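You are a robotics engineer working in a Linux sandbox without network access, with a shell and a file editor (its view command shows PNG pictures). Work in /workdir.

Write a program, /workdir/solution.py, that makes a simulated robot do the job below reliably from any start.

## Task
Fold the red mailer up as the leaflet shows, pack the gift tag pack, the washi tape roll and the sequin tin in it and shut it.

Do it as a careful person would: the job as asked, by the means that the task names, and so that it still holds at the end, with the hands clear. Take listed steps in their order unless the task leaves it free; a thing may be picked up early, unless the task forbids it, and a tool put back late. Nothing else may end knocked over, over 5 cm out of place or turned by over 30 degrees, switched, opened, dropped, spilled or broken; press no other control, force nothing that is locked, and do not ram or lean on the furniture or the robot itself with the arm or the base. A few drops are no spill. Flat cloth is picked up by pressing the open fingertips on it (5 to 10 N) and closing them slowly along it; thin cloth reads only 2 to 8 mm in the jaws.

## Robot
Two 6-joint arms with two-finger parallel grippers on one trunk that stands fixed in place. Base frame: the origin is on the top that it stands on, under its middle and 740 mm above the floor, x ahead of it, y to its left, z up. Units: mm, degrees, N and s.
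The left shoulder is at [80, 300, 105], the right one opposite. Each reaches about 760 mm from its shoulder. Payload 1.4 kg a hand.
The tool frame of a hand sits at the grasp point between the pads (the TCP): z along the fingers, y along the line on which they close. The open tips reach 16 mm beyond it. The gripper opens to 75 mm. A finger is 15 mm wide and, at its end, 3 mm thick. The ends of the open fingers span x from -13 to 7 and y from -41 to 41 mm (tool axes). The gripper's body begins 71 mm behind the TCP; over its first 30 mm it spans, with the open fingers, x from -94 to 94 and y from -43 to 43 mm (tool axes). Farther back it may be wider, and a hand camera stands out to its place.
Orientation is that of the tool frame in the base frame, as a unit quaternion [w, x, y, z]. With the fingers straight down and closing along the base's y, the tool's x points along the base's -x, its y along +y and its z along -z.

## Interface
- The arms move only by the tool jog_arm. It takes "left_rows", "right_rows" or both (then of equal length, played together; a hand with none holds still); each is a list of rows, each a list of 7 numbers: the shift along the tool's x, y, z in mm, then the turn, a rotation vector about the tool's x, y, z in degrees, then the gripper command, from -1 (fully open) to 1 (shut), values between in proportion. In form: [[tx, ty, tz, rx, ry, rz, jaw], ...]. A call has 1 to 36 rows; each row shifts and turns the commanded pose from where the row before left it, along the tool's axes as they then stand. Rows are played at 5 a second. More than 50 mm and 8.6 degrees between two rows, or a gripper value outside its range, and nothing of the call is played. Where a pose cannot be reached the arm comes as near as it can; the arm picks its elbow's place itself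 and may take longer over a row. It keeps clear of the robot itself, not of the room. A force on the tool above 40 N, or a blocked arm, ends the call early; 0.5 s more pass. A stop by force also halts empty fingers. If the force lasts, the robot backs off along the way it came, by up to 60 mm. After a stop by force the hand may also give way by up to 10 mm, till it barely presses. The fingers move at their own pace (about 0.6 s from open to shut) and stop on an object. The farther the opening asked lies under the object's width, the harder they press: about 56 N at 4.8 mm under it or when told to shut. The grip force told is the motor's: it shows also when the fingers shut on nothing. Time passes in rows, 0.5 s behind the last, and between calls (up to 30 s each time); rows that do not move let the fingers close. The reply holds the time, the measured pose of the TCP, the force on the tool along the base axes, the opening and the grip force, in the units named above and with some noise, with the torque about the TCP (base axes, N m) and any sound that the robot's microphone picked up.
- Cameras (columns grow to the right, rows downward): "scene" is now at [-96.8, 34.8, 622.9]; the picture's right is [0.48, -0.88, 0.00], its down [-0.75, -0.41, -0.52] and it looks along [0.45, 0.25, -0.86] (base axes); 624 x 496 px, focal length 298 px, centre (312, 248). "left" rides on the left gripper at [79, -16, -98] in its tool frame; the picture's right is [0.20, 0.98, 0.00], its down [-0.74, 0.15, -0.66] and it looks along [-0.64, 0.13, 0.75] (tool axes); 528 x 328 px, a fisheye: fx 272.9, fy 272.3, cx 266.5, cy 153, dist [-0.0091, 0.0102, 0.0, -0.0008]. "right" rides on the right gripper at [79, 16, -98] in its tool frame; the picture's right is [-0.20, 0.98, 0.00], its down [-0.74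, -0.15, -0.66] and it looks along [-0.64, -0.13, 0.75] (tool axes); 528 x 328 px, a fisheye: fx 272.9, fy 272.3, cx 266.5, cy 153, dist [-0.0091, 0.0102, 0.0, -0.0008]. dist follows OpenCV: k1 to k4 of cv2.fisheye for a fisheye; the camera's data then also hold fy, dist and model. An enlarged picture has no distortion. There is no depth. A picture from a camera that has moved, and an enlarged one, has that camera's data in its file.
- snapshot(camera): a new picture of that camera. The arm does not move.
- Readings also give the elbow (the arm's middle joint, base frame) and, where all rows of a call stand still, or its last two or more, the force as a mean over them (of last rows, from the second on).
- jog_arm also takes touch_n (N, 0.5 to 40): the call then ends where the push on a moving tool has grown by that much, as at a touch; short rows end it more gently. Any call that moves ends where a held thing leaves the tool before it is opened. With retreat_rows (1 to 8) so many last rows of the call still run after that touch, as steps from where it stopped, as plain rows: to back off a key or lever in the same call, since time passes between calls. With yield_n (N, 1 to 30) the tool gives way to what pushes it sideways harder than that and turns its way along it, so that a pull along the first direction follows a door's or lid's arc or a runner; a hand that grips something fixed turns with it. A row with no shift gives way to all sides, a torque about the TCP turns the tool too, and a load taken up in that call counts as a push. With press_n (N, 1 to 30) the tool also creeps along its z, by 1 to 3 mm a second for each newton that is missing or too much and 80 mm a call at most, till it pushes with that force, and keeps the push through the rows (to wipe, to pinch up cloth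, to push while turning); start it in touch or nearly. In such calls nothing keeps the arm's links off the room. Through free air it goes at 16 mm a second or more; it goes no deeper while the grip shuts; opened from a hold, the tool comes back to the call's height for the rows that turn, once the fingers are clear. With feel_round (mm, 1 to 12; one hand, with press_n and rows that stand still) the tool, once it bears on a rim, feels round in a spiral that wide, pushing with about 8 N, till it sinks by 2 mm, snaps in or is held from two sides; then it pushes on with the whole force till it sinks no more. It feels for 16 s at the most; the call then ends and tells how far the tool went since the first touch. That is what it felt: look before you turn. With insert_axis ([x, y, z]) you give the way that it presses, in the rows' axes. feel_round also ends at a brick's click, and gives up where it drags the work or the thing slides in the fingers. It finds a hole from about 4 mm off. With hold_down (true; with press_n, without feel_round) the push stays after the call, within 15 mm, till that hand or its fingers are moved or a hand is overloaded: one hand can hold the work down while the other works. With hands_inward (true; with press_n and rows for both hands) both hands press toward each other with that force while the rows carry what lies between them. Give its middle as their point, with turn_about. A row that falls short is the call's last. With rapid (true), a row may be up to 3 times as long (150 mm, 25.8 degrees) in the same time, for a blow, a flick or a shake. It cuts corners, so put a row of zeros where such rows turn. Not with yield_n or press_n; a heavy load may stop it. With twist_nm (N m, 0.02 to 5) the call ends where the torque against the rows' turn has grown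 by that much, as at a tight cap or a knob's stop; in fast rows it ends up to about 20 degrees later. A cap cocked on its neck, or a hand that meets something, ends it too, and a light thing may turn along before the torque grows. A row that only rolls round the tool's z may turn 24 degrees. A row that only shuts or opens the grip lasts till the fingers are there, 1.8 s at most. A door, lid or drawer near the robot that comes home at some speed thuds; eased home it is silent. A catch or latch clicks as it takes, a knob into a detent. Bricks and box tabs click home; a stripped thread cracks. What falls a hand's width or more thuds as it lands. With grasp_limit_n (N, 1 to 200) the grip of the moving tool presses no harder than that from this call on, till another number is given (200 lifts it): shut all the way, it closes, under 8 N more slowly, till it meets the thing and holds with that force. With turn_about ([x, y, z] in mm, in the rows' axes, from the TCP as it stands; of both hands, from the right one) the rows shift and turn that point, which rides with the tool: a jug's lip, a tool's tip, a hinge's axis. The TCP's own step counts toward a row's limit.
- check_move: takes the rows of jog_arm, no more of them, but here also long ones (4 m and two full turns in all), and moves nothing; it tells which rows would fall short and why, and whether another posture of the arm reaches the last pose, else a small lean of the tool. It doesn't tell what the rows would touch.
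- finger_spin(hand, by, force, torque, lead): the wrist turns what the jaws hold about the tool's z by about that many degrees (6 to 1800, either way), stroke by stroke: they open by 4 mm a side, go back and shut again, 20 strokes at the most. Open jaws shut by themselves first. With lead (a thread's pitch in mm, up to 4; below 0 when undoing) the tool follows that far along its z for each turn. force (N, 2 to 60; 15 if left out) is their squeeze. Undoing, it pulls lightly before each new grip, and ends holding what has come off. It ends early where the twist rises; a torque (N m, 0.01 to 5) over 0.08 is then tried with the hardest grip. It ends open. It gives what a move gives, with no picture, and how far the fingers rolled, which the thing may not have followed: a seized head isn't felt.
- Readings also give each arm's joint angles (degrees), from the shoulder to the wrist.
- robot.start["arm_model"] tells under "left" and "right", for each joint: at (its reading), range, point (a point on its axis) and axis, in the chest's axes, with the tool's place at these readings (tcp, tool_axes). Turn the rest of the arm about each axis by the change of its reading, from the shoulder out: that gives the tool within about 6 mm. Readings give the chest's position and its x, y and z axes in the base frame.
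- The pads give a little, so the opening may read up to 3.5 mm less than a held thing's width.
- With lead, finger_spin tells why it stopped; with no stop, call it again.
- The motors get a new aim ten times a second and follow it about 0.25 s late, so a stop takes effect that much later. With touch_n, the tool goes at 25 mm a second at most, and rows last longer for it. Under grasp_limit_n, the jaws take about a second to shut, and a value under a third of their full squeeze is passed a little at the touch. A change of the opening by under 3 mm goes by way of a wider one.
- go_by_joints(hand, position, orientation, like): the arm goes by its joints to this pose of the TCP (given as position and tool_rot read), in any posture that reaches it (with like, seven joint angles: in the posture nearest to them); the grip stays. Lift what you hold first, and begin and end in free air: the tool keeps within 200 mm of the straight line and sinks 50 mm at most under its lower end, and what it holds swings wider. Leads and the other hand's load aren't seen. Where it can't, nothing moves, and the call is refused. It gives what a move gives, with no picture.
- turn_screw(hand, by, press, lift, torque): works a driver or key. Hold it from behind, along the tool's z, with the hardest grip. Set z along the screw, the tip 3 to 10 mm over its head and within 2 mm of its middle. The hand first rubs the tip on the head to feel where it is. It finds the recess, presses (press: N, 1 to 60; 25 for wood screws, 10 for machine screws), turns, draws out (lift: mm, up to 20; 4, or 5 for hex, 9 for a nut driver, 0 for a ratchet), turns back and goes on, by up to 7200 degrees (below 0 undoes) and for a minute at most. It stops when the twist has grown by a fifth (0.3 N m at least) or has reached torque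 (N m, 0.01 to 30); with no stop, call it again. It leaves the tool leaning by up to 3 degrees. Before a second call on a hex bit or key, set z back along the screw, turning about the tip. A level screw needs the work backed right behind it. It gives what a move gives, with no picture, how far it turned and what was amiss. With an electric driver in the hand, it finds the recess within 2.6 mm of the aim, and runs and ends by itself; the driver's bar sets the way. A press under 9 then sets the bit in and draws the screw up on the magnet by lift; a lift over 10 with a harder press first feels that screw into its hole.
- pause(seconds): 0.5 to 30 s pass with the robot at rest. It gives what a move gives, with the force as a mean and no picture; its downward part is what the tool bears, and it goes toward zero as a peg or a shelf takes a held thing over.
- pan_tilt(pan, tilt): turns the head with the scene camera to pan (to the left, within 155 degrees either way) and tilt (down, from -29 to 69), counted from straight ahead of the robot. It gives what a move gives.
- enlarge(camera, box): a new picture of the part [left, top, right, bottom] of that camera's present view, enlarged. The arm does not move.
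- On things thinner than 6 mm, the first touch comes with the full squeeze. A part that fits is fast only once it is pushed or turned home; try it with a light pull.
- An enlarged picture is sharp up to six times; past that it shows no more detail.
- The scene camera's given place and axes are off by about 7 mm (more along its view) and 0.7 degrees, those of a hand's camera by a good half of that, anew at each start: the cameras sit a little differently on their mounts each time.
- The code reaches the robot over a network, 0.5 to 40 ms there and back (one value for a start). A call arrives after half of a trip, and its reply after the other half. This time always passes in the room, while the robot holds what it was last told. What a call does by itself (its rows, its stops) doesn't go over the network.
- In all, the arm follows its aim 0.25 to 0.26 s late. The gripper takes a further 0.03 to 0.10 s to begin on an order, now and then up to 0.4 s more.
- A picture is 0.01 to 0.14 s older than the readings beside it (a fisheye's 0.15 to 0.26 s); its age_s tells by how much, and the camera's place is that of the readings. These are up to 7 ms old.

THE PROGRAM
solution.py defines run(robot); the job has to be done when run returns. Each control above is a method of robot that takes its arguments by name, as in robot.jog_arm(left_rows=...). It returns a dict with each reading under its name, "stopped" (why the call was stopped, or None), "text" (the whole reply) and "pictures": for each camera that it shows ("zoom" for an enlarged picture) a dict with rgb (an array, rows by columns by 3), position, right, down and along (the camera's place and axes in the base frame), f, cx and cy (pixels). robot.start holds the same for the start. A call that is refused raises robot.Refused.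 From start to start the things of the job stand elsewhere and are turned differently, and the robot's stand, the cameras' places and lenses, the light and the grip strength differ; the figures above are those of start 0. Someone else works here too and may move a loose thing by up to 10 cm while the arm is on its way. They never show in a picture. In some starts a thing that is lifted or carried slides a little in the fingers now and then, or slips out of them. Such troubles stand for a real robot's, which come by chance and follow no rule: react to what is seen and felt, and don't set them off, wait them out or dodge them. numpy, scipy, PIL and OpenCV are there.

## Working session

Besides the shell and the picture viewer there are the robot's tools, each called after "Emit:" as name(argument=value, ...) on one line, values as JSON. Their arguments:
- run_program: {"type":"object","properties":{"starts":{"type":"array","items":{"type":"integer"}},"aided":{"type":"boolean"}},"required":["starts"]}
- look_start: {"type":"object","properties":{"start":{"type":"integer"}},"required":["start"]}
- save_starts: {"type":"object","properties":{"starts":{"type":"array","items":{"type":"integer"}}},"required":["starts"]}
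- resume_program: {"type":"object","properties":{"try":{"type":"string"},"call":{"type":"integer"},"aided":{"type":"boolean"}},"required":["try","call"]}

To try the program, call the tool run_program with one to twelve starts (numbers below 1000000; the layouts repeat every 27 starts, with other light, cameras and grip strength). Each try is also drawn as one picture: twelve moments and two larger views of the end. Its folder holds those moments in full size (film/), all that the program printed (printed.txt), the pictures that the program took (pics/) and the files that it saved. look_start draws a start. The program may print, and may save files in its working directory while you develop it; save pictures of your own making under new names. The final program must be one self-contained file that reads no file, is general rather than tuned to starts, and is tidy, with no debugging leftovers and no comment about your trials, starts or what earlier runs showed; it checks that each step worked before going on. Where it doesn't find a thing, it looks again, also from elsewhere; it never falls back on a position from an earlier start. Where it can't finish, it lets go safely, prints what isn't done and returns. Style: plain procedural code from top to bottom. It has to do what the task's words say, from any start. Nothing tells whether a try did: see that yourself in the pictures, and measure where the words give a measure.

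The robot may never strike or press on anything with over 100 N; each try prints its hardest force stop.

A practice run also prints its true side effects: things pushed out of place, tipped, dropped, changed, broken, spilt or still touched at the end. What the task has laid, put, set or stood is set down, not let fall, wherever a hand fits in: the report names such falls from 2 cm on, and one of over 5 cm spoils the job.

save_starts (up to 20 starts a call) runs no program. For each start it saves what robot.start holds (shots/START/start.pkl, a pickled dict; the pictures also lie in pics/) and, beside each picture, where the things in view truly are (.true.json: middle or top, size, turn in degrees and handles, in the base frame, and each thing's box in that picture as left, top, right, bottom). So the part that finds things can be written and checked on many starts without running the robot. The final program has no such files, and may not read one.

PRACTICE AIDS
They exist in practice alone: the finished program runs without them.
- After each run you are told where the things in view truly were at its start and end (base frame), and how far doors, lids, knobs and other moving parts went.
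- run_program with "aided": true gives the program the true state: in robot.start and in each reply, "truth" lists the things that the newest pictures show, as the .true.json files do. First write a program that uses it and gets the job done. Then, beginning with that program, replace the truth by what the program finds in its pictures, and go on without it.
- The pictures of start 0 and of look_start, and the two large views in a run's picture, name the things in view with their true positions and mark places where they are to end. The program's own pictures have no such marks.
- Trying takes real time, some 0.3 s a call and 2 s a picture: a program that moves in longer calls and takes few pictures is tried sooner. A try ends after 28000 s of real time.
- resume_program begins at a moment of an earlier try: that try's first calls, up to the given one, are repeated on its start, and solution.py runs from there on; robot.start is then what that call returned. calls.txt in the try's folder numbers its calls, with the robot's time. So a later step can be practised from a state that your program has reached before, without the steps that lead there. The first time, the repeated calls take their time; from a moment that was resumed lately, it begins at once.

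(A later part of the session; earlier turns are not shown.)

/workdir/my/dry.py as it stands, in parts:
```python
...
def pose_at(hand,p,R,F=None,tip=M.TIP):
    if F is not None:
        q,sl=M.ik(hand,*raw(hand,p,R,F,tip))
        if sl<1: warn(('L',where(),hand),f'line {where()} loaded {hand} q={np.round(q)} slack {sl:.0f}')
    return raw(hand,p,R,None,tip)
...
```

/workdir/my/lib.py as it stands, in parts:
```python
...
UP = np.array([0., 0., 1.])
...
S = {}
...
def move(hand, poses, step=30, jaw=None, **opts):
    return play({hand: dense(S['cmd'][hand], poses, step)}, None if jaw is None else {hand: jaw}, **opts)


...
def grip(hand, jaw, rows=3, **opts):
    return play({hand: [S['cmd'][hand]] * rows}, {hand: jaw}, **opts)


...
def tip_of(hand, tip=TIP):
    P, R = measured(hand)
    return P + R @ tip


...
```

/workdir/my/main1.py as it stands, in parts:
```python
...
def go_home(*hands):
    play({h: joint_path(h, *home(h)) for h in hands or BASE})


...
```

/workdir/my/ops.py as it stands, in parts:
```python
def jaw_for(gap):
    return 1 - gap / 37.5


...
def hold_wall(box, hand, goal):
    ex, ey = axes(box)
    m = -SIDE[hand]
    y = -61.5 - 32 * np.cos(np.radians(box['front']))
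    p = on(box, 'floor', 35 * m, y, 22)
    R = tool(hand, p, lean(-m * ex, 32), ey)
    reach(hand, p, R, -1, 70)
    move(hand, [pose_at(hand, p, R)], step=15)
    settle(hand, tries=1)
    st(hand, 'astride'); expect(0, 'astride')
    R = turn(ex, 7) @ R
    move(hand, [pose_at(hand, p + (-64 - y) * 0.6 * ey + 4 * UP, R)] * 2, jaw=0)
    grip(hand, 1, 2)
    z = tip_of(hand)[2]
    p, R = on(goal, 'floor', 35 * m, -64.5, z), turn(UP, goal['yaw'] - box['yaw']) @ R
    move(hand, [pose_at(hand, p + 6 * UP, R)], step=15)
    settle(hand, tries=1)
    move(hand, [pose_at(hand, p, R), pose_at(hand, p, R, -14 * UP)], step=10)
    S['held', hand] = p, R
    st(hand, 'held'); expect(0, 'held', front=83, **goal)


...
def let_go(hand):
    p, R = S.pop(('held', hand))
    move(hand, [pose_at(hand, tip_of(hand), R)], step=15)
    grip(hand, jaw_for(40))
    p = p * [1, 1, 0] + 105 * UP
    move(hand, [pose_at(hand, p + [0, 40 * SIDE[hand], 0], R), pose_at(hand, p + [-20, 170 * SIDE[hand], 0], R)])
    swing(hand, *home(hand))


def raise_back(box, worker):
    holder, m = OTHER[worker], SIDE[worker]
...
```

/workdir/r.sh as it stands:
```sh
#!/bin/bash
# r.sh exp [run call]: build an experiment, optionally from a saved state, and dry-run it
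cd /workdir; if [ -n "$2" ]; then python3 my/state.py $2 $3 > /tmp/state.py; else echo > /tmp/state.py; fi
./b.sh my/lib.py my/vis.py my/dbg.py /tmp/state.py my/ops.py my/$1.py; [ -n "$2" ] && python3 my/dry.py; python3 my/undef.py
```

```bash
cd /workdir; cat my/dry.py; cat my/geo.py; cat my/e22.py; cat my/state.py; cat my/tv.py; cat my/e21.py; cat my/mo.py; cat b.sh
```

```text
import sys,pickle,json;sys.path.insert(0,'/workdir/my');sys.path.insert(0,'/workdir')
import geo,numpy as np
import solution as M
from scipy.spatial.transform import Rotation as Rot
if M.STATE: M.KNOWN.update(M.STATE[1])
box=eval(sys.argv[1]) if len(sys.argv)>1 else M.tb()
raw=M.pose_at; seen=set()
def warn(k,msg):
    if k not in seen: seen.add(k); print('!!',msg)
def where():
    f=sys._getframe(); 
    while f and f.f_code.co_name not in('run',): f=f.f_back
    return f.f_lineno if f else 0
def pose_at(hand,p,R,F=None,tip=M.TIP):
    if F is not None:
        q,sl=M.ik(hand,*raw(hand,p,R,F,tip))
        if sl<1: warn(('L',where(),hand),f'line {where()} loaded {hand} q={np.round(q)} slack {sl:.0f}')
    return raw(hand,p,R,None,tip)
M.pose_at=pose_at
class Mock:
    Refused=RuntimeError
    def __init__(s):
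        s.pose={h:(np.array([397.,sg*295,115]),np.diag([-1.,1,-1])) for h,sg in(('left',1),('right',-1))}; s.gap={h:75 for h in s.pose}; s.rows=0; s.calls=0
        if M.STATE: s.pose=dict(M.STATE[0]['cmd']); s.gap={h:37.5*(1-j) for h,j in M.STATE[0]['jaw'].items()}
        for k in [k for k in (M.STATE[0] if M.STATE else []) if k[0]=='held' and M.STATE[0][k]]: s.pose[k[1]]=M.STATE[0]['cmd'][k[1]]=raw(k[1],*M.STATE[0][k])
        s.start=s.reply()
    def reply(s):
        r={'stopped':None,'text':'','pictures':{k:dict(rgb=np.zeros((496,624,3),'u1'),position=np.array([-97,0,620.]),right=np.array([0,-1.,0]),down=np.array([-.86,0,-.5]),along=np.array([.5,0,-.86]),f=298,cx=312,cy=248) for k in('scene','zoom','left','right')}}
        for h,(P,R) in s.pose.items():
            x,y,z,w=Rot.from_matrix(R).as_quat()
            r.update({h+'_position':P,h+'_tool_rot':[w,x,y,z],h+'_ft_force':[0,0,0.],h+'_wrist_torque':[0,0,0.],h+'_width':s.gap[h],h+'_finger_force':0})
        r['truth']=[dict(name='red mailer',centre=[box['x'],box['y'],2],yaw=box['yaw'],tilt=0)]+[dict(name='red mailer '+n,now=box.get(k,0)) for n,k in M.NAMES.items()]
        return r
    def jog_arm(s,**k):
        rows={h:k[h+'_rows'] for h in s.pose if h+'_rows' in k}; s.calls+=1
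        for i in range(len(list(rows.values())[0])):
            s.rows+=1
            for h in rows:
                r=rows[h][i]; P,R=s.pose[h]; s.pose[h]=P+R@r[:3],R@Rot.from_rotvec(r[3:6],degrees=True).as_matrix(); s.gap[h]=37.5*(1-r[6])
                if np.linalg.norm(r[:3])>50 or np.linalg.norm(r[3:6])>8.6: warn(('row',where()),f'line {where()} row too long')
                P,R=s.pose[h]
                for n,V in geo.hand_solids(h,s.gap[h]).items():
                    z=(P+V@R.T)[:,2].min()
                    if z<(5 if not n.startswith('fing') else -8): warn((n,where(),h),f'line {where()} {h} {n} z={z:.0f}')
            f=sys._getframe(); names=[]
            while f: names.append(f.f_code.co_name); f=f.f_back
            if {'swing','go_home','withdraw'}&set(names):
                pl=geo.fold(box)
                for h in rows:
                    P,R=s.pose[h]; pts=P+np.vstack([geo.fill(V,4) for V in geo.hand_solids(h,s.gap[h]).values()])@R.T
                    d,n=min((geo.poly_dist(pts,n,pl).min(),str(n)) for n in geo.PANELS)
                    if d<12: warn(('sw',s.calls,h,n),f'{names[2:6]} {h} sweeps {n} {d:.0f} row {i}')
            n,d=geo.selfclear(s.pose)
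            if d<8: warn((n,where()),f'line {where()} self {n} {d}')
        return s.reply()
    def __getattr__(s,n): return lambda **k:s.reply()
rob=Mock()
def expect(show=False,tag='',**k):
    for n,v in k.items(): box[eval(n.replace('_p',"',1)").replace('_m',"',-1)").replace('fe',"('front ear").replace('be',"('back ear").replace('outer',"('outer").replace('inner',"('inner").replace('top',"('top").replace('wing',"('wing")) if n[-2:] in('_p','_m') else n]=v
    M.note(rob.reply())
    geo.report(rob.pose,rob.gap,box,tag=tag)
    if show: IMS.append(geo.draw(rob.pose,rob.gap,box))
IMS=[]; M.DRY=True
M.snap=lambda c:None; M.look=lambda *a,**k:M.tb(); M.keep=lambda *a,**k:None; M.say=print; M.mine=lambda p:np.array(p,float); M.true_pose=M.motor_pose=lambda h,P,R:(P,R)
if M.STATE: M.STATE[0].pop('gauge',0)
M.expect=expect; M.st=lambda *a,**k:None; M.dump=lambda:None
M.run(rob); print('calls',rob.calls,'rows',rob.rows)
if IMS: geo.show(IMS)
import sys;sys.path.insert(0,'/workdir/my')
from lib import *
from PIL import Image
def hand_solids(hand,gap):
    out={}
    for s in (1,-1):
        g=gap/2
        out['fing%+d'%s]=np.array([(x,s*(g+t*k),z) for x,z,t in [(5,15,2.5),(-7,15,2.5),(5,-15,7),(-37,-15,7),(5,-70,24),(-95,-70,24),(-95,-57,20)] for k in (0,1)],float)
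    bx=lambda a,b:np.array([(x,y,z) for x in (a[0],b[0]) for y in (a[1],b[1]) for z in (a[2],b[2])],float)
    out['rack']=bx((-95,-gap/2-32,-85),(5,gap/2+32,-68))
    out['body']=bx((-95,-47,-100),(5,47,-72))
    t=np.linspace(0,2*np.pi,9)[:-1]
    out['motor']=np.array([(-44+31*np.cos(a),31*np.sin(a),z) for a in t for z in (-100,-195)])
    cy=-16 if hand=='left' else 16
    out['cam']=np.array([(79+a,cy+b,-98+c) for a,c in [(17,0),(-17,0),(0,17),(0,-17)] for b in (-13,13)],float)
    out['stalk']=np.array([(x,y+b,z+c) for x,y,z in [(-15,0,-118),(70,cy,-100)] for b in (-5,5) for c in (-5,5)],float)
    return out
def fill(V,n=5):
    t=np.linspace(0,1,n+1)[1:-1,None,None]
    i,j=np.triu_indices(len(V),1)
    return np.vstack([V,(V[i]*(1-t)+V[j]*t).reshape(-1,3)])
def links(hand,P,R):
    az,sh,el,wr,side,roll=np.radians(ik(hand,P,R)[0])
    r=np.array([np.cos(az),np.sin(az),0]); along=lambda a:r*np.sin(a)+UP*np.cos(a)
    s=BASE[hand]+20*r+105*UP; e=s+264*along(sh); j=e+252.2*along(sh+el-np.radians(13.76)); w=j+74*along(sh+el+wr)
    x0=along(sh+el+wr+np.pi/2)
    cam=P+R@[79,-16 if hand=='left' else 16,-98]
    return dict(base=(BASE[hand],BASE[hand]+105*UP,45),upper=(s,e,35),fore=(e,j,35),wrist=(j,w,35),m5=(w,w-55*x0,30),motor=(w,w+80*R[:,2],32),body=(P+R@[-75,0,-72],P+R@[-15,0,-72],45),fing=(P+R@[-30,0,-50],P+R@[0,0,10],20),cam=(cam,cam,18),stalk=(P+R@[-20,0,-118],cam,6))
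def segd(a,b):
    t=np.linspace(0,1,12)[:,None]; A=a[0]+(a[1]-a[0])*t; d=b[1]-b[0]
    s=np.clip((A-b[0])@d/max(d@d,1e-9),0,1)[:,None]
    return np.linalg.norm(A-b[0]-s*d,axis=1).min()-a[2]-b[2]
POLE=(np.array([-10,0,0.]),np.array([-70,0,600.]),25)
def poly_dist(pts,name,placed):
    R,t=placed[name]; L=(pts-t)@R; V=PANELS[name][3][:,:2]
    e=np.roll(V,-1,0)-V; d=L[:,None,:2]-V
    s=np.clip((d*e).sum(2)/(e*e).sum(1),0,1); dist=np.linalg.norm(d-s[...,None]*e,axis=2).min(1)
    cr=e[:,0]*d[...,1]-e[:,1]*d[...,0]; ins=(cr>=0).all(1)|(cr<=0).all(1)
    return np.hypot(np.where(ins,0,dist),L[:,2]-1.5)-1.5
def selfclear(poses):
    L={h:links(h,*poses[h]) for h in poses}; c={}
    for h in L:
        for a in ['body','fing','cam','motor','stalk']:
            for b in ['base','upper']: c[h[0]+'.'+a+'-'+b]=segd(L[h][a],L[h][b])
        for a in L[h]: c[h[0]+'.'+a+'-pole']=segd(L[h][a],POLE)
    if len(L)==2:
        for a in L['left']:
            for b in L['right']: c['l.'+a+'-r.'+b]=segd(L['left'][a],L['right'][b])
    k=min(c,key=c.get); return k,round(c[k])
def report(poses,gaps,box=None,lim=12,tag=''):
    out=[tag]
    for h,(P,R) in poses.items():
        q,sl=ik(h,P,R); out.append(f'{h[0]} q={np.round(q).astype(int)} sl={sl:.0f}')
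        pts={k:P+fill(V,8)@R.T for k,V in hand_solids(h,gaps[h]).items()}
        for k,(a,b,r) in links(h,P,R).items():
            if k in('fore','wrist','m5'): pts[k]=(np.linspace(a,b,12)[:,None]+r*np.vstack([np.eye(3),-np.eye(3)])).reshape(-1,3)
        near=[f'{k}/table {p[:,2].min():.0f}' for k,p in pts.items() if p[:,2].min()<lim and not k.startswith('fing')]
        if box:
            pl=fold(box)
            for k,p in pts.items():
                for n in PANELS:
                    d=poly_dist(p,n,pl).min()
                    if d<lim and (pl[n][0][2,2]<0.999 or not k.startswith('fing')): near.append(f"{k}/{n if isinstance(n,str) else n[0]+'%+d'%n[1]} {d:.0f}")
        out.append(', '.join(near))
    out.append('self %s %d'%selfclear(poses)); print(' | '.join(out))
def draw(poses,gaps,box,views=((60,25),(150,25),(90,89)),scale=0.9,size=(440,400),centre=None):
    from scipy.spatial import ConvexHull
    ims=[]; C=np.array([box['x'],box['y'],70.]) if centre is None else centre
    polys=[]
    pl=fold(box)
    for n,(R,t) in pl.items():
        V=PANELS[n][3]@R.T+t; m=V.mean(0)
        for a,b in zip(V,np.roll(V,-1,0)):
            ab=(a+b)/2
            for tri in ([m,(m+a)/2,(m+ab)/2],[m,(m+b)/2,(m+ab)/2],[(m+a)/2,a,ab,(m+ab)/2],[(m+b)/2,b,ab,(m+ab)/2]): polys.append((np.array(tri),(230,70,60),R[:,2]))
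    for h,(P,R) in poses.items():
        so=[P+V@R.T for V in hand_solids(h,gaps[h]).values()]
        for k,(a,b,r) in links(h,P,R).items():
            if k in('base','upper','fore','wrist','m5'): so.append((np.array([a,b])[:,None]+0.8*r*np.vstack([np.eye(3),-np.eye(3)])).reshape(-1,3))
        for V in so:
            H=ConvexHull(V,qhull_options='QJ')
            for s,e in zip(H.simplices,H.equations): polys.append((V[s],(110,140,230) if h=='left' else (110,200,120),e[:3]))
    for az,el in views:
        v=turn(UP,az)@np.array([np.cos(np.radians(el)),0,np.sin(np.radians(el))]); r=unit(np.cross(UP,v)); u=np.cross(v,r)
        im=np.full((size[1],size[0],3),245,'u1'); zb=np.full(size[::-1],-1e9)
        for V,col,n in polys:
            p=np.stack([size[0]/2+scale*(V-C)@r,size[1]/2-scale*(V-C)@u],1); dep=(V-C)@v
            x0,y0=np.maximum(np.floor(p.min(0)).astype(int),0); x1,y1=np.minimum(np.ceil(p.max(0)).astype(int)+1,size)
            if x1<=x0 or y1<=y0 or abs(n@v)<0.02: continue
            m=np.zeros((y1-y0,x1-x0),'u1'); cv2.fillConvexPoly(m,np.round((p-[x0,y0])*16).astype('i4'),1,shift=4)
            Y,X=np.mgrid[y0:y1,x0:x1]; d=dep[0]-((X-p[0,0])*(n@r)-(Y-p[0,1])*(n@u))/scale/(n@v)
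            k=(m>0)&(d>zb[y0:y1,x0:x1]); zb[y0:y1,x0:x1][k]=d[k]; im[y0:y1,x0:x1][k]=np.array(col)*(0.45+0.55*abs(n@unit(v+0.6*UP+0.3*r)))
        ims.append(im)
    return np.hstack(ims)
def show(ims): Image.fromarray(np.vstack(ims)).save('/workdir/my/o.png')
def go_home(*hands):
    play({h: joint_path(h, *home(h)) for h in hands or BASE})
def look(t): return tb()
def run(robot):
    begin(robot); box=tb()
    W = 'right' if box['yaw'] <= 90 else 'left'; m = SIDE[W]
    flip(OTHER[W], box, 'front', -30 * m, 55); go_home()
    carry(W, tb(), dict(x=270, y=95 * m, yaw=90 + 90 * m)); go_home(W)
    flip(OTHER[W], tb(), 'tuck', -25 * m, 40); go_home()
    raise_back(tb(), OTHER[W])
    go_home(OTHER[W]); unpress(W, 15); back_off(W, 80); go_home(W)
    carry(W, tb(), dict(x=285, y=55 * m, yaw=90 + 138 * m))
    carry(W, tb(), dict(x=280, y=0, yaw=270)); go_home(W)
import sys,glob,pickle,numpy as np
d=glob.glob(f'/workdir/runs/{sys.argv[1]}*')[0]
calls=[l.split() for l in open(d+'/calls.txt') if l[0].isdigit()]
L=pickle.load(open(d+'/log.pkl','rb'))
if len(sys.argv)==2:
    for e in L:
        if e.get('tags'): 
            n=[c[0] for c in calls if abs(float(c[1])-e['clock'])<0.11]; print(n[-1] if n else '?',*e['tags'],end='; ')
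    print(); sys.exit()
t=float([c for c in calls if c[0]==sys.argv[2]][0][1])
e=[e for e in L if e['clock']<t+0.11][-1]
print('import base64; STATE=pickle.loads(base64.b64decode(%r))'%__import__('base64').b64encode(pickle.dumps((e['S'],e['known']))))
import sys,json,glob,time
exec(open('/workdir/my/lib.py').read()); exec(open('/workdir/my/vis.py').read())
from PIL import Image
class Rb: pass
def overlay(view,box,k=1):
    im=view['rgb'].copy(); im[view['hidden']]=im[view['hidden']]//2+np.array([0,0,100],'u1')
    im=cv2.resize(im,None,fx=k,fy=k)
    _,_,uv,_=visible_rim(view,box)
    for p in uv: cv2.circle(im,tuple(int((v+.5)*k*4) for v in p),4,(0,255,0),-1,shift=2)
    return im
def sheet(ims,cols,size=(624,496)):
    ims=[cv2.resize(i,size,interpolation=cv2.INTER_AREA) for i in ims]
    while len(ims)%cols: ims.append(0*ims[0])
    Image.fromarray(np.vstack([np.hstack(ims[i:i+cols]) for i in range(0,len(ims),cols)])).save('/workdir/my/o.png')
GOAL = dict(x=275, y=0, yaw=270)
def item(n):
    b = tb(); k = KNOWN[n]; B = turn(UP, b['yaw'])
    print('  ', n, B.T @ (np.array(k['centre']) - [b['x'], b['y'], 0]), k.get('yaw'), k.get('tilt'))
def ts():
    b = tb(); m = KNOWN['red mailer']
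    return f"({b['x']:.0f},{b['y']:.0f},{b['yaw']:.0f}" + (f" t{m['tilt']:.0f} z{m['centre'][2]:.0f}" if m['tilt'] or m['centre'][2] > 2 else '') + ') ' + ' '.join(f'{short(k)}{v:.0f}' for k, v in b.items() if k in ('lid','tuck',('wing',1),('wing',-1)))
def pack():
    for n, x, y, tilt in [('gift tag pack', 20, -4, 30), ('washi tape roll', -14, 25, 42), ('sequin tin', -30, -27, 18)]:
        k = KNOWN[n]
        w = pick('left', k['centre'], k['yaw'] if 'pack' in n else None, min(tilt, 32))
        place(tb(), 'left', x, y, tilt, 50 if DRY else w + 2)
        if 'pack' in n: nudge(tb(), 'left', y, tilt)
        withdraw(tb(), 'left'); snap(); item(n)
    swing('left', *home('left')); snap(); st('left', 'packed'); zoom(inside(tb(), 0, 0, 60), 80)
    for n in ['gift tag pack', 'washi tape roll', 'sequin tin']: item(n)
def wings():
    fold_wing(tb(), 'right'); swing('right', *home('right')); let_go('left'); snap(); st('left', 'wing1')
    hold_box(tb(), 'right', dict(x=285, y=-15, yaw=270)); snap()
    fold_wing(tb(), 'left'); snap(); st('left', 'wing2')
def run(robot):
    begin(robot); snap()
    wings()
    fold_tuck(tb(), 'left'); let_go('right'); snap(); st('left', 'creased')
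    shut(tb(), 'left'); zoom(inside(tb(), 0, 0, 60), 80)
    dump()
import sys,glob,numpy as np,cv2,os
from PIL import Image
run=sorted(glob.glob('/workdir/runs/*'))[-1] if sys.argv[1]=='l' else sorted(glob.glob(f'/workdir/runs/{sys.argv[1]}*'))[0]
pat=sys.argv[2]; cols=int(sys.argv[3]); sc=float(sys.argv[4])
fs=sorted(f for p in pat.split(',') for f in glob.glob(f'{run}/pics/*{p}.png'))
if len(sys.argv)>5: fs=eval('fs['+sys.argv[5]+']') if ':' in sys.argv[5] else [fs[int(i)] for i in sys.argv[5].split(',')]
W,H=int(624*sc),int(496*sc)
ims=[]
for f in fs:
    im=np.array(Image.open(f).convert('RGB')); k=min(W/im.shape[1],H/im.shape[0])
    im=cv2.resize(im,(int(im.shape[1]*k),int(im.shape[0]*k)),interpolation=cv2.INTER_AREA)
    im=(255*(im/255.)**0.8).astype('u1')
    o=np.zeros((H,W,3),'u1');o[:im.shape[0],:im.shape[1]]=im
    cv2.putText(o,os.path.basename(f)[:-4],(3,14),0,.45,(0,255,255),1); ims.append(o)
while len(ims)%cols: ims.append(np.zeros((H,W,3),'u1'))
Image.fromarray(np.vstack([np.hstack(ims[i:i+cols]) for i in range(0,len(ims),cols)])).save('/workdir/my/o.png'); print(run,len(fs))
#!/bin/bash
cd /workdir; cat "$@" > solution.py; python3 -c "import solution"
```

```bash
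cd /workdir; python3 - <<'E'
import re
s=open('my/ops.py').read()
s=s.replace("""    grip(hand, jaw_for(40))
    p = p * [1, 1, 0] + 105 * UP
""","""    grip(hand, jaw_for(40))
    leave(hand)


def leave(hand):
    p, R = tip_of(hand) * [1, 1, 0] + 105 * UP, S['cmd'][hand][1]
""")
s=s.replace("""    move(hand, [pose_at(hand, p + (-64 - y) * 0.6 * ey + 4 * UP, R)] * 2, jaw=0)
    grip(hand, 1, 2)
""","""    move(hand, [pose_at(hand, p + (-64 - y) * 0.6 * ey + 4 * UP, R)] * 2, jaw=0)
    grip(hand, 1, 3, grasp_limit_n=16)
    grip(hand, 1, 2, grasp_limit_n=200)
""")
open('my/ops.py','w').write(s)
s=open('my/main1.py').read()
s=s.replace("dict(x=280, y=0, yaw=270)); go_home(W)","dict(x=280, y=0, yaw=270)); leave(W)")
open('my/main1.py','w').write(s)
s=open('my/e22.py').read()
s=s.replace("dict(x=280, y=0, yaw=270)); go_home(W)","dict(x=280, y=0, yaw=270)); leave(W)")
open('my/e22.py','w').write(s)
E
./r.sh e22 064_start11 70 | cut -c1-260
```

```text
flip slack 7.830514413131382 [-0.1  0.2 -1. ]
abut | l q=[ -2 -14 115  68  -1   0] sl=20 |  | r q=[ 50  49  60  71  14 -59] sl=17 |  | self l.cam-upper 64
!! line 1107 right fing-1 z=-10
0
flip | l q=[ -2 -14 115  68  -1   0] sl=20 |  | r q=[ 55  29  94  39   1 -56] sl=49 | fing+1/front -1, fing-1/front -1 | self l.cam-upper 64
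flip | l q=[ -2 -14 115  68  -1   0] sl=20 |  | r q=[ 61  17 116  12 -13 -56] sl=59 | fing+1/front 3, fing-1/front 3 | self l.cam-upper 64
flip | l q=[ -2 -14 115  68  -1   0] sl=20 |  | r q=[ 67  15 135 -20 -27 -61] sl=40 | fing+1/front 9, fing-1/front 8 | self l.cam-upper 64
flipped | l q=[ -2 -14 115  68  -1   0] sl=20 |  | r q=[ 57  21  96  39  -3 -55] sl=49 |  | self l.cam-upper 64
astride | l q=[-40  26  96  58   0  31] sl=30 | fing+1/front 6, fing-1/front 11 | r q=[  0 -15 114  65   0   0] sl=23 |  | self r.cam-upper 74
gripped | l q=[-42  22  94  64   0  29] sl=24 | fing+1/front 3, fing-1/front -1 | r q=[  0 -15 114  65   0   0] sl=23 |  | self r.cam-upper 74
carried | l q=[-30   0 120  60   0 -30] sl=28 | fing+1/front 9, fing-1/front 1 | r q=[  0 -15 114  65   0   0] sl=23 |  | self r.cam-upper 74
left | l q=[-26  -3 114  69   0 -26] sl=19 |  | r q=[  0 -15 114  65   0   0] sl=23 |  | self r.cam-upper 74
flip slack 7.189289649419663 [ 0.1 -0.  -1. ]
abut | l q=[  0 -15 114  65   0   0] sl=23 |  | r q=[ 24   6 125  41   4  24] sl=47 |  | self l.cam-upper 74
!! line 1109 right fing-1 z=-9
0
flip | l q=[  0 -15 114  65   0   0] sl=23 |  | r q=[ 33  13 115  53 -12  33] sl=35 | fing+1/tuck -1, fing-1/tuck -1 | self l.cam-upper 74
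flip | l q=[  0 -15 114  65   0   0] sl=23 |  | r q=[ 40  23 104  66 -23  41] sl=22 | fing+1/tuck 3, fing-1/tuck 3 | self l.cam-upper 74
flip | l q=[  0 -15 114  65   0   0] sl=23 |  | r q=[ 46  34  91  81 -31  51] sl=7 | fing+1/tuck 9, fing-1/tuck 9 | self l.cam-upper 74
flipped | l q=[  0 -15 114  65   0   0] sl=23 |  | r q=[ 36  13 104  68 -16  36] sl=20 |  | self l.cam-upper 74
hold | l q=[-15   4 139  23 -41 -20] sl=36 | rack/front 4, rack/front ear-1 11, body/front 1, body/front ear-1 10 | r q=[  0 -15 114  65   0   0] sl=23 |  | self r.cam-upper 74
under | l q=[-15   4 139  23 -41 -20] sl=36 | rack/front 4, rack/front ear-1 11, body/front 1, body/front ear-1 10 | r q=[ -8  19 128  48  61 -17] sl=27 | fing+1/tuck 10 | self r.cam-upper 74
pinched | l q=[-15   4 139  23 -41 -20] sl=36 | rack/front 4, rack/front ear-1 11, body/front 1, body/front ear-1 10 | r q=[ -9  17 126  54  63 -20] sl=25 | fing+1/tuck 7 | self r.cam-upper 69
arc | l q=[-15   4 139  23 -41 -20] sl=36 | rack/front 4, rack/front ear-1 11, body/front 1, body/front ear-1 10 | r q=[  2   0 118  59  53   3] sl=29 | fing+1/tuck -1, fing-1/tuck -1 | self r.cam-upper 90
arc | l q=[-15   4 139  23 -41 -20] sl=36 | rack/front 4, rack/front ear-1 11, body/front 1, body/front ear-1 10 | r q=[22  0 96 69 32 26] sl=19 | fing+1/tuck -1, fing-1/tuck -1 | self l.cam-upper 103
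arc | l q=[-15   4 139  23 -41 -20] sl=36 | rack/front 4, rack/front ear-1 11, body/front 1, body/front ear-1 10 | r q=[36 11 75 76 23 40] sl=12 | fing+1/tuck -1, fing-1/tuck -1 | self l.cam-upper 103
off | l q=[-15   4 139  23 -41 -20] sl=36 | rack/front 4, rack/front ear-1 11, body/front 1, body/front ear-1 10 | r q=[  2  -1 102  77  45   4] sl=11 |  | self r.cam-upper 94
low | l q=[-15   4 139  23 -41 -20] sl=36 | rack/front 4, rack/front ear-1 11, body/front 1, body/front ear-1 10 | r q=[ 26  16 138 -11  51  44] sl=37 | rack/lid 6, rack/wing-1 6, body/lid -1, body/wing-1 -1 | self l.fing-r.fing 95
over | l q=[-15   4 139  23 -41 -20] sl=36 | rack/front 4, rack/front ear-1 11, body/front 1, body/front ear-1 10 | r q=[ 27  15 139 -17  54  49] sl=34 | fing+1/back -1, fing+1/lid -1, fing+1/wing-1 1, fing-1/back -0, fing-1/lid 4, rack/lid -1, rack/wing-1 -1,
over | l q=[-15   4 139  23 -41 -20] sl=36 | rack/front 4, rack/front ear-1 11, body/front 1, body/front ear-1 10 | r q=[ 29  14 137 -16  52  52] sl=36 | fing+1/back -1, fing+1/lid 5, fing-1/back -1, fing-1/lid 11 | self l.fing-r.fing 74
over | l q=[-15   4 139  23 -41 -20] sl=36 | rack/front 4, rack/front ear-1 11, body/front 1, body/front ear-1 10 | r q=[ 33  14 132 -10  46  53] sl=42 | fing+1/back -1, fing+1/lid 9, fing-1/back -1 | self l.fing-r.fing 58
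over | l q=[-15   4 139  23 -41 -20] sl=36 | rack/front 4, rack/front ear-1 11, body/front 1, body/front ear-1 10 | r q=[ 37  16 126  -3  41  53] sl=47 | fing+1/back -1, fing-1/back -1 | self l.fing-r.fing 39
over | l q=[-15   4 139  23 -41 -20] sl=36 | rack/front 4, rack/lid 8, rack/front ear-1 11, rack/wing-1 9, body/front 1, body/lid 2, body/front ear-1 10, body/wing-1 3, motor/lid 6, motor/tuck -1, cam/lid 8, cam/tuck 10, cam/wing+1 9, wrist/tuck -1, m5/tuck -1
over | l q=[-15   4 139  23 -41 -20] sl=36 | fing+1/lid 11, fing+1/wing-1 11, fing-1/lid -1, fing-1/wing-1 2, rack/front 4, rack/lid -1, rack/front ear-1 11, rack/wing-1 2, body/front 1, body/lid -1, body/tuck 6, body/front ear-1 10, body/wing-1 2, motor/lid -
free | l q=[-15   4 139  23 -41 -20] sl=36 | rack/front 4, rack/front ear-1 11, body/front 1, body/front ear-1 10 | r q=[ 13   3 131  28  53  23] sl=35 |  | self l.cam-upper 103
astride | l q=[-29   1 124  54   0 -29] sl=34 | fing+1/front 9 | r q=[  0 -15 114  65   0   0] sl=23 |  | self r.cam-upper 74
gripped | l q=[-31   1 120  59   0 -31] sl=29 | fing+1/front 3, fing-1/front -1 | r q=[  0 -15 114  65   0   0] sl=23 |  | self r.cam-upper 74
carried | l q=[-45  -1 122  59   0 -93] sl=25 | fing+1/front 9, fing-1/front 0 | r q=[  0 -15 114  65   0   0] sl=23 |  | self r.cam-upper 74
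left | l q=[-45  -7 118  69   0 -93] sl=19 |  | r q=[  0 -15 114  65   0   0] sl=23 |  | self r.cam-upper 74
astride | l q=[-52   8 112  60   0  80] sl=28 |  | r q=[  0 -15 114  65   0   0] sl=23 |  | self r.cam-upper 74
gripped | l q=[-53   1 119  59   0  79] sl=29 | fing+1/front -1, fing-1/front 3 | r q=[  0 -15 114  65   0   0] sl=23 |  | self r.cam-upper 74
carried | l q=[-65  19  98  63   0  25] sl=25 | fing+1/front 0, fing-1/front 9 | r q=[  0 -15 114  65   0   0] sl=23 |  | self r.cam-upper 74
left | l q=[-68  16  93  71   0  22] sl=17 |  | r q=[  0 -15 114  65   0   0] sl=23 |  | self r.cam-upper 74
calls 86 rows 469
```

```bash
cd /workdir; ./r.sh main1; ls runs | tail -5
```

```text
063_start3
064_start1
064_start11
064_start2
064_start4
```

Emit:
run_program(starts=[1,4,11], aided=true)

```text
start 1: the program ran to its end; ended at 242 s after 136 calls; force stops 0; side effects: none; picture: runs/065_start1/film.png
truly, at the start (base frame, mm): red mailer middle [278.0, 143.0, 2.0], turned 99.0 degrees; gift tag pack middle [236.0, 537.0, 14.0], turned -76.0 degrees; red mailer inside top [274.0, 142.0, 3.0], turned 99.0 degrees; washi tape roll middle [147.0, 520.0, 14.0], turned -79.0 degrees; sequin tin middle [59.0, 502.0, 14.0], turned -79.0 degrees; red mailer right front ear middle [350.0, 279.0, 2.0], turned to -0.0 degrees (shut 90.0, open 0.0); red mailer front wall middle [371.0, 158.0, 2.0], turned to 0.0 degrees (shut 90.0, open 0.0); red mailer right outer wall middle [257.0, 272.0, 2.0], turned to 0.0 degrees (shut 90.0, open 0.0); red mailer right wall top middle [251.0, 308.0, 2.0], turned to 0.0 degrees (shut 90.0, open 0.0); red mailer right inner wall middle [246.0, 343.0, 2.0], turned to 0.0 degrees (shut 90.0, open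 0.0); red mailer right back ear middle [167.0, 249.0, 2.0], turned to 0.0 degrees (shut 90.0, open 0.0); red mailer left inner wall middle [311.0, -56.0, 2.0], turned to 0.0 degrees (shut 90.0, open 0.0); red mailer left front ear middle [389.0, 37.0, 2.0], turned to -0.0 degrees (shut 90.0, open 0.0); red mailer back wall middle [185.0, 128.0, 2.0], turned to -0.0 degrees (shut 90.0, open 0.0); red mailer left wall top middle [305.0, -22.0, 2.0], turned to 0.0 degrees (shut 90.0, open 0.0); red mailer left outer wall middle [299.0, 14.0, 2.0], turned to 0.0 degrees (shut 90.0, open 0.0)
truly, at the end (base frame, mm): red mailer middle [262.0, 69.0, 2.0], turned 178.0 degrees; gift tag pack middle [236.0, 537.0, 14.0], turned -76.0 degrees; red mailer inside top [262.0, 65.0, 3.0], turned 178.0 degrees; sequin tin middle [59.0, 502.0, 14.0], turned -79.0 degrees; red mailer tuck flap middle [251.0, -206.0, 2.0], turned to 1.2 degrees (shut 90.0, open 0.0); red mailer front wall middle [265.0, 152.0, 25.0], turned to 47.7 degrees (shut 90.0, open 0.0); red mailer left front ear middle [388.0, 147.0, 25.0], turned to 0.1 degrees (shut 90.0, open 0.0); red mailer lid middle [255.0, -117.0, 2.0], turned to 0.0 degrees (shut 90.0, open 0.0); red mailer right front ear middle [143.0, 156.0, 25.0], turned to 0.0 degrees (shut 90.0, open 0.0); red mailer left lid wing middle [366.0, -122.0, 2.0], turned to 0.4 degrees (shut 90.0, open 0.0); red mailer right lid wing middle [144.0, -114.0, 2.0], turned to 0.5 degrees (shut 90.0, open 0.0); small kit board middle [147.0, 520.0, 3.0], turned -79.0 degrees; red mailer left outer wall middle [393.0, 64.0, 2.0], turned to 0.0 degrees (shut 90.0, open 0.0); red mailer right outer wall middle [131.0, 74.0, 2.0], turned to 0.0 degrees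 (shut 90.0, open 0.0); red mailer back wall middle [258.0, -25.0, 2.0], turned to -0.0 degrees (shut 90.0, open 0.0); red mailer left wall top middle [429.0, 62.0, 2.0], turned to 0.0 degrees (shut 90.0, open 0.0)
truly, parts that move: red mailer right front ear turns from 90 (shut) to 0 (open) degrees: -0 at the start, -0 to 0.1 on the way, 0 at the end; red mailer front wall turns from 90 (shut) to 0 (open) degrees: 0 at the start, 0 to 86.8 on the way, 47.7 at the end; red mailer right outer wall turns from 90 (shut) to 0 (open) degrees: 0 at the start, 0 to 0.5 on the way, 0 at the end; red mailer right wall top turns from 90 (shut) to 0 (open) degrees: 0 at the start, 0 to 0 on the way, -0 at the end; red mailer right inner wall turns from 90 (shut) to 0 (open) degrees: 0 at the start, 0 to 0 on the way, 0 at the end; red mailer right back ear turns from 90 (shut) to 0 (open) degrees: 0 at the start, 0 to 0.5 on the way, 0.5 at the end; red mailer left inner wall turns from 90 (shut) to 0 (open) degrees: 0 at the start, 0 to 0 on the way, 0 at the end; red mailer left front ear turns from 90 (shut) to 0 (open) degrees: -0 at the start, -0 to 0.2 on the way, 0.1 at the end
SETBACK flip

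start 4: the program ran to its end; ended at 241 s after 134 calls; force stops 0; side effects: none; picture: runs/065_start4/film.png
truly, at the start (base frame, mm): red mailer middle [290.0, 143.0, 2.0], turned 64.0 degrees; gift tag pack middle [172.0, 461.0, 14.0], turned -135.0 degrees; red mailer inside top [286.0, 144.0, 3.0], turned 64.0 degrees; washi tape roll middle [112.0, 528.0, 14.0], turned -138.0 degrees; sequin tin middle [52.0, 595.0, 14.0], turned -138.0 degrees; red mailer right inner wall middle [377.0, 325.0, 2.0], turned to 0.0 degrees (shut 90.0, open 0.0); red mailer right wall top middle [361.0, 293.0, 2.0], turned to 0.0 degrees (shut 90.0, open 0.0); red mailer right outer wall middle [346.0, 261.0, 2.0], turned to 0.0 degrees (shut 90.0, open 0.0); red mailer right front ear middle [426.0, 213.0, 2.0], turned to -0.0 degrees (shut 90.0, open 0.0); red mailer right back ear middle [259.0, 293.0, 2.0], turned to 0.0 degrees (shut 90.0, open 0.0); red mailer front wall middle [374.0, 102.0, 2.0], turned to 0.0 degrees (shut 90.0, open 0.0); red mailer back wall middle [205.0, 183.0, 2.0], turned to -0.0 degrees (shut 90.0, open 0.0); red mailer right lid wing middle [169.0, 324.0, 2.0], turned to 0.0 degrees (shut 90.0, open 0.0); red mailer lid middle [121.0, 223.0, 2.0], turned to -0.0 degrees (shut 90.0, open 0.0); red mailer left front ear middle [321.0, -8.0, 2.0], turned to -0.0 degrees (shut 90.0, open 0.0); red mailer left outer wall middle [233.0, 24.0, 2.0], turned to 0.0 degrees (shut 90.0, open 0.0)
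truly, at the end (base frame, mm): red mailer middle [274.0, -79.0, 2.0], turned 2.0 degrees; gift tag pack middle [172.0, 461.0, 14.0], turned -135.0 degrees; red mailer inside top [273.0, -75.0, 3.0], turned 2.0 degrees; washi tape roll middle [112.0, 528.0, 14.0], turned -138.0 degrees; sequin tin middle [52.0, 595.0, 14.0], turned -138.0 degrees; red mailer tuck flap middle [266.0, 196.0, 2.0], turned to 0.2 degrees (shut 90.0, open 0.0); red mailer front wall middle [276.0, -163.0, 24.0], turned to 44.8 degrees (shut 90.0, open 0.0); red mailer left front ear middle [154.0, -166.0, 24.0], turned to 0.0 degrees (shut 90.0, open 0.0); red mailer right front ear middle [398.0, -159.0, 24.0], turned to 0.1 degrees (shut 90.0, open 0.0); red mailer lid middle [268.0, 108.0, 2.0], turned to 0.0 degrees (shut 90.0, open 0.0); red mailer right lid wing middle [379.0, 112.0, 2.0], turned to 0.3 degrees (shut 90.0, open 0.0); red mailer left lid wing middle [157.0, 105.0, 2.0], turned to 0.2 degrees (shut 90.0, open 0.0); red mailer left outer wall middle [143.0, -82.0, 2.0], turned to 0.0 degrees (shut 90.0, open 0.0); red mailer right outer wall middle [405.0, -75.0, 2.0], turned to 0.0 degrees (shut 90.0, open 0.0); red mailer back wall middle [271.0, 15.0, 2.0], turned to -0.0 degrees (shut 90.0, open 0.0); red mailer left wall top middle [107.0, -83.0, 2.0], turned to 0.0 degrees (shut 90.0, open 0.0)
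truly, parts that move: red mailer right inner wall turns from 90 (shut) to 0 (open) degrees: 0 at the start, 0 to 0 on the way, -0 at the end; red mailer right wall top turns from 90 (shut) to 0 (open) degrees: 0 at the start, -0.1 to 0 on the way, -0 at the end; red mailer right outer wall turns from 90 (shut) to 0 (open) degrees: 0 at the start, 0 to 0.3 on the way, 0 at the end; red mailer right front ear turns from 90 (shut) to 0 (open) degrees: -0 at the start, -0 to 0.1 on the way, 0.1 at the end; red mailer right back ear turns from 90 (shut) to 0 (open) degrees: 0 at the start, 0 to 0.2 on the way, 0.2 at the end; red mailer front wall turns from 90 (shut) to 0 (open) degrees: 0 at the start, 0 to 85.7 on the way, 44.8 at the end; red mailer back wall turns from 90 (shut) to 0 (open) degrees: -0 at the start, -0.1 to 1.7 on the way, -0 at the end; red mailer right lid wing turns from 90 (shut) to 0 (open) degrees: 0 at the start, 0 to 0.3 on the way, 0.3 at the end
SETBACK flip

start 11: the program ran to its end; ended at 331 s after 171 calls; force stops 1, the hardest at 40 N; side effects: none; picture: runs/065_start11/film.png
truly, at the start (base frame, mm): red mailer middle [241.0, 203.0, 2.0], turned 123.0 degrees; gift tag pack middle [106.0, 645.0, 14.0], turned -24.0 degrees; red mailer inside top [238.0, 201.0, 3.0], turned 123.0 degrees; washi tape roll middle [65.0, 565.0, 14.0], turned -27.0 degrees; sequin tin middle [24.0, 485.0, 14.0], turned -27.0 degrees; red mailer front wall middle [320.0, 254.0, 2.0], turned to 0.0 degrees (shut 90.0, open 0.0); red mailer left front ear middle [386.0, 150.0, 2.0], turned to -0.0 degrees (shut 90.0, open 0.0); red mailer right front ear middle [253.0, 356.0, 2.0], turned to -0.0 degrees (shut 90.0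, open 0.0); red mailer left outer wall middle [312.0, 93.0, 2.0], turned to 0.0 degrees (shut 90.0, open 0.0); red mailer right outer wall middle [171.0, 313.0, 2.0], turned to 0.0 degrees (shut 90.0, open 0.0); red mailer left wall top middle [332.0, 63.0, 2.0], turned to 0.0 degrees (shut 90.0, open 0.0); red mailer right wall top middle [151.0, 343.0, 2.0], turned to 0.0 degrees (shut 90.0, open 0.0); red mailer left inner wall middle [351.0, 33.0, 2.0], turned to 0.0 degrees (shut 90.0, open 0.0); red mailer back wall middle [162.0, 152.0, 2.0], turned to -0.0 degrees (shut 90.0, open 0.0); red mailer right inner wall middle [132.0, 373.0, 2.0], turned to 0.0 degrees (shut 90.0, open 0.0); red mailer left back ear middle [230.0, 50.0, 2.0], turned to 0.0 degrees (shut 90.0, open 0.0)
truly, at the end (base frame, mm): red mailer middle [281.0, 66.0, 2.0], turned 179.0 degrees; gift tag pack middle [106.0, 645.0, 14.0], turned -24.0 degrees; red mailer inside top [281.0, 62.0, 3.0], turned 179.0 degrees; washi tape roll middle [65.0, 565.0, 14.0], turned -27.0 degrees; sequin tin middle [24.0, 485.0, 14.0], turned -27.0 degrees; red mailer tuck flap middle [277.0, -209.0, 2.0], turned to 0.6 degrees (shut 90.0, open 0.0); red mailer front wall middle [282.0, 149.0, 25.0], turned to 48.0 degrees (shut 90.0, open 0.0); red mailer lid middle [278.0, -120.0, 2.0], turned to 0.0 degrees (shut 90.0, open 0.0); red mailer left front ear middle [405.0, 147.0, 25.0], turned to 0.0 degrees (shut 90.0, open 0.0); red mailer left lid wing middle [390.0, -122.0, 2.0], turned to 0.3 degrees (shut 90.0, open 0.0); red mailer right front ear middle [160.0, 150.0, 25.0], turned to 0.2 degrees (shut 90.0, open 0.0); red mailer right lid wing middle [167.0, -119.0, 2.0], turned to 0.3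 degrees (shut 90.0, open 0.0); red mailer back wall middle [280.0, -28.0, 2.0], turned to -0.0 degrees (shut 90.0, open 0.0); red mailer left outer wall middle [412.0, 65.0, 2.0], turned to -0.0 degrees (shut 90.0, open 0.0); red mailer left back ear middle [402.0, -28.0, 2.0], turned to 0.3 degrees (shut 90.0, open 0.0); red mailer right outer wall middle [150.0, 68.0, 2.0], turned to 0.0 degrees (shut 90.0, open 0.0)
truly, parts that move: red mailer front wall turns from 90 (shut) to 0 (open) degrees: 0 at the start, 0 to 87.2 on the way, 48 at the end; red mailer left front ear turns from 90 (shut) to 0 (open) degrees: -0 at the start, -0 to -0 on the way, 0 at the end; red mailer right front ear turns from 90 (shut) to 0 (open) degrees: -0 at the start, -0 to 0.2 on the way, 0.2 at the end; red mailer left outer wall turns from 90 (shut) to 0 (open) degrees: 0 at the start, 0 to 0.3 on the way, -0 at the end; red mailer right outer wall turns from 90 (shut) to 0 (open) degrees: 0 at the start, 0 to 0.3 on the way, 0 at the end; red mailer left wall top turns from 90 (shut) to 0 (open) degrees: 0 at the start, 0 to 0 on the way, 0 at the end; red mailer right wall top turns from 90 (shut) to 0 (open) degrees: 0 at the start, -0.1 to 0 on the way, -0.1 at the end; red mailer left inner wall turns from 90 (shut) to 0 (open) degrees: 0 at the start, 0 to 0 on the way, 0 at the end
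SETBACK flip
```

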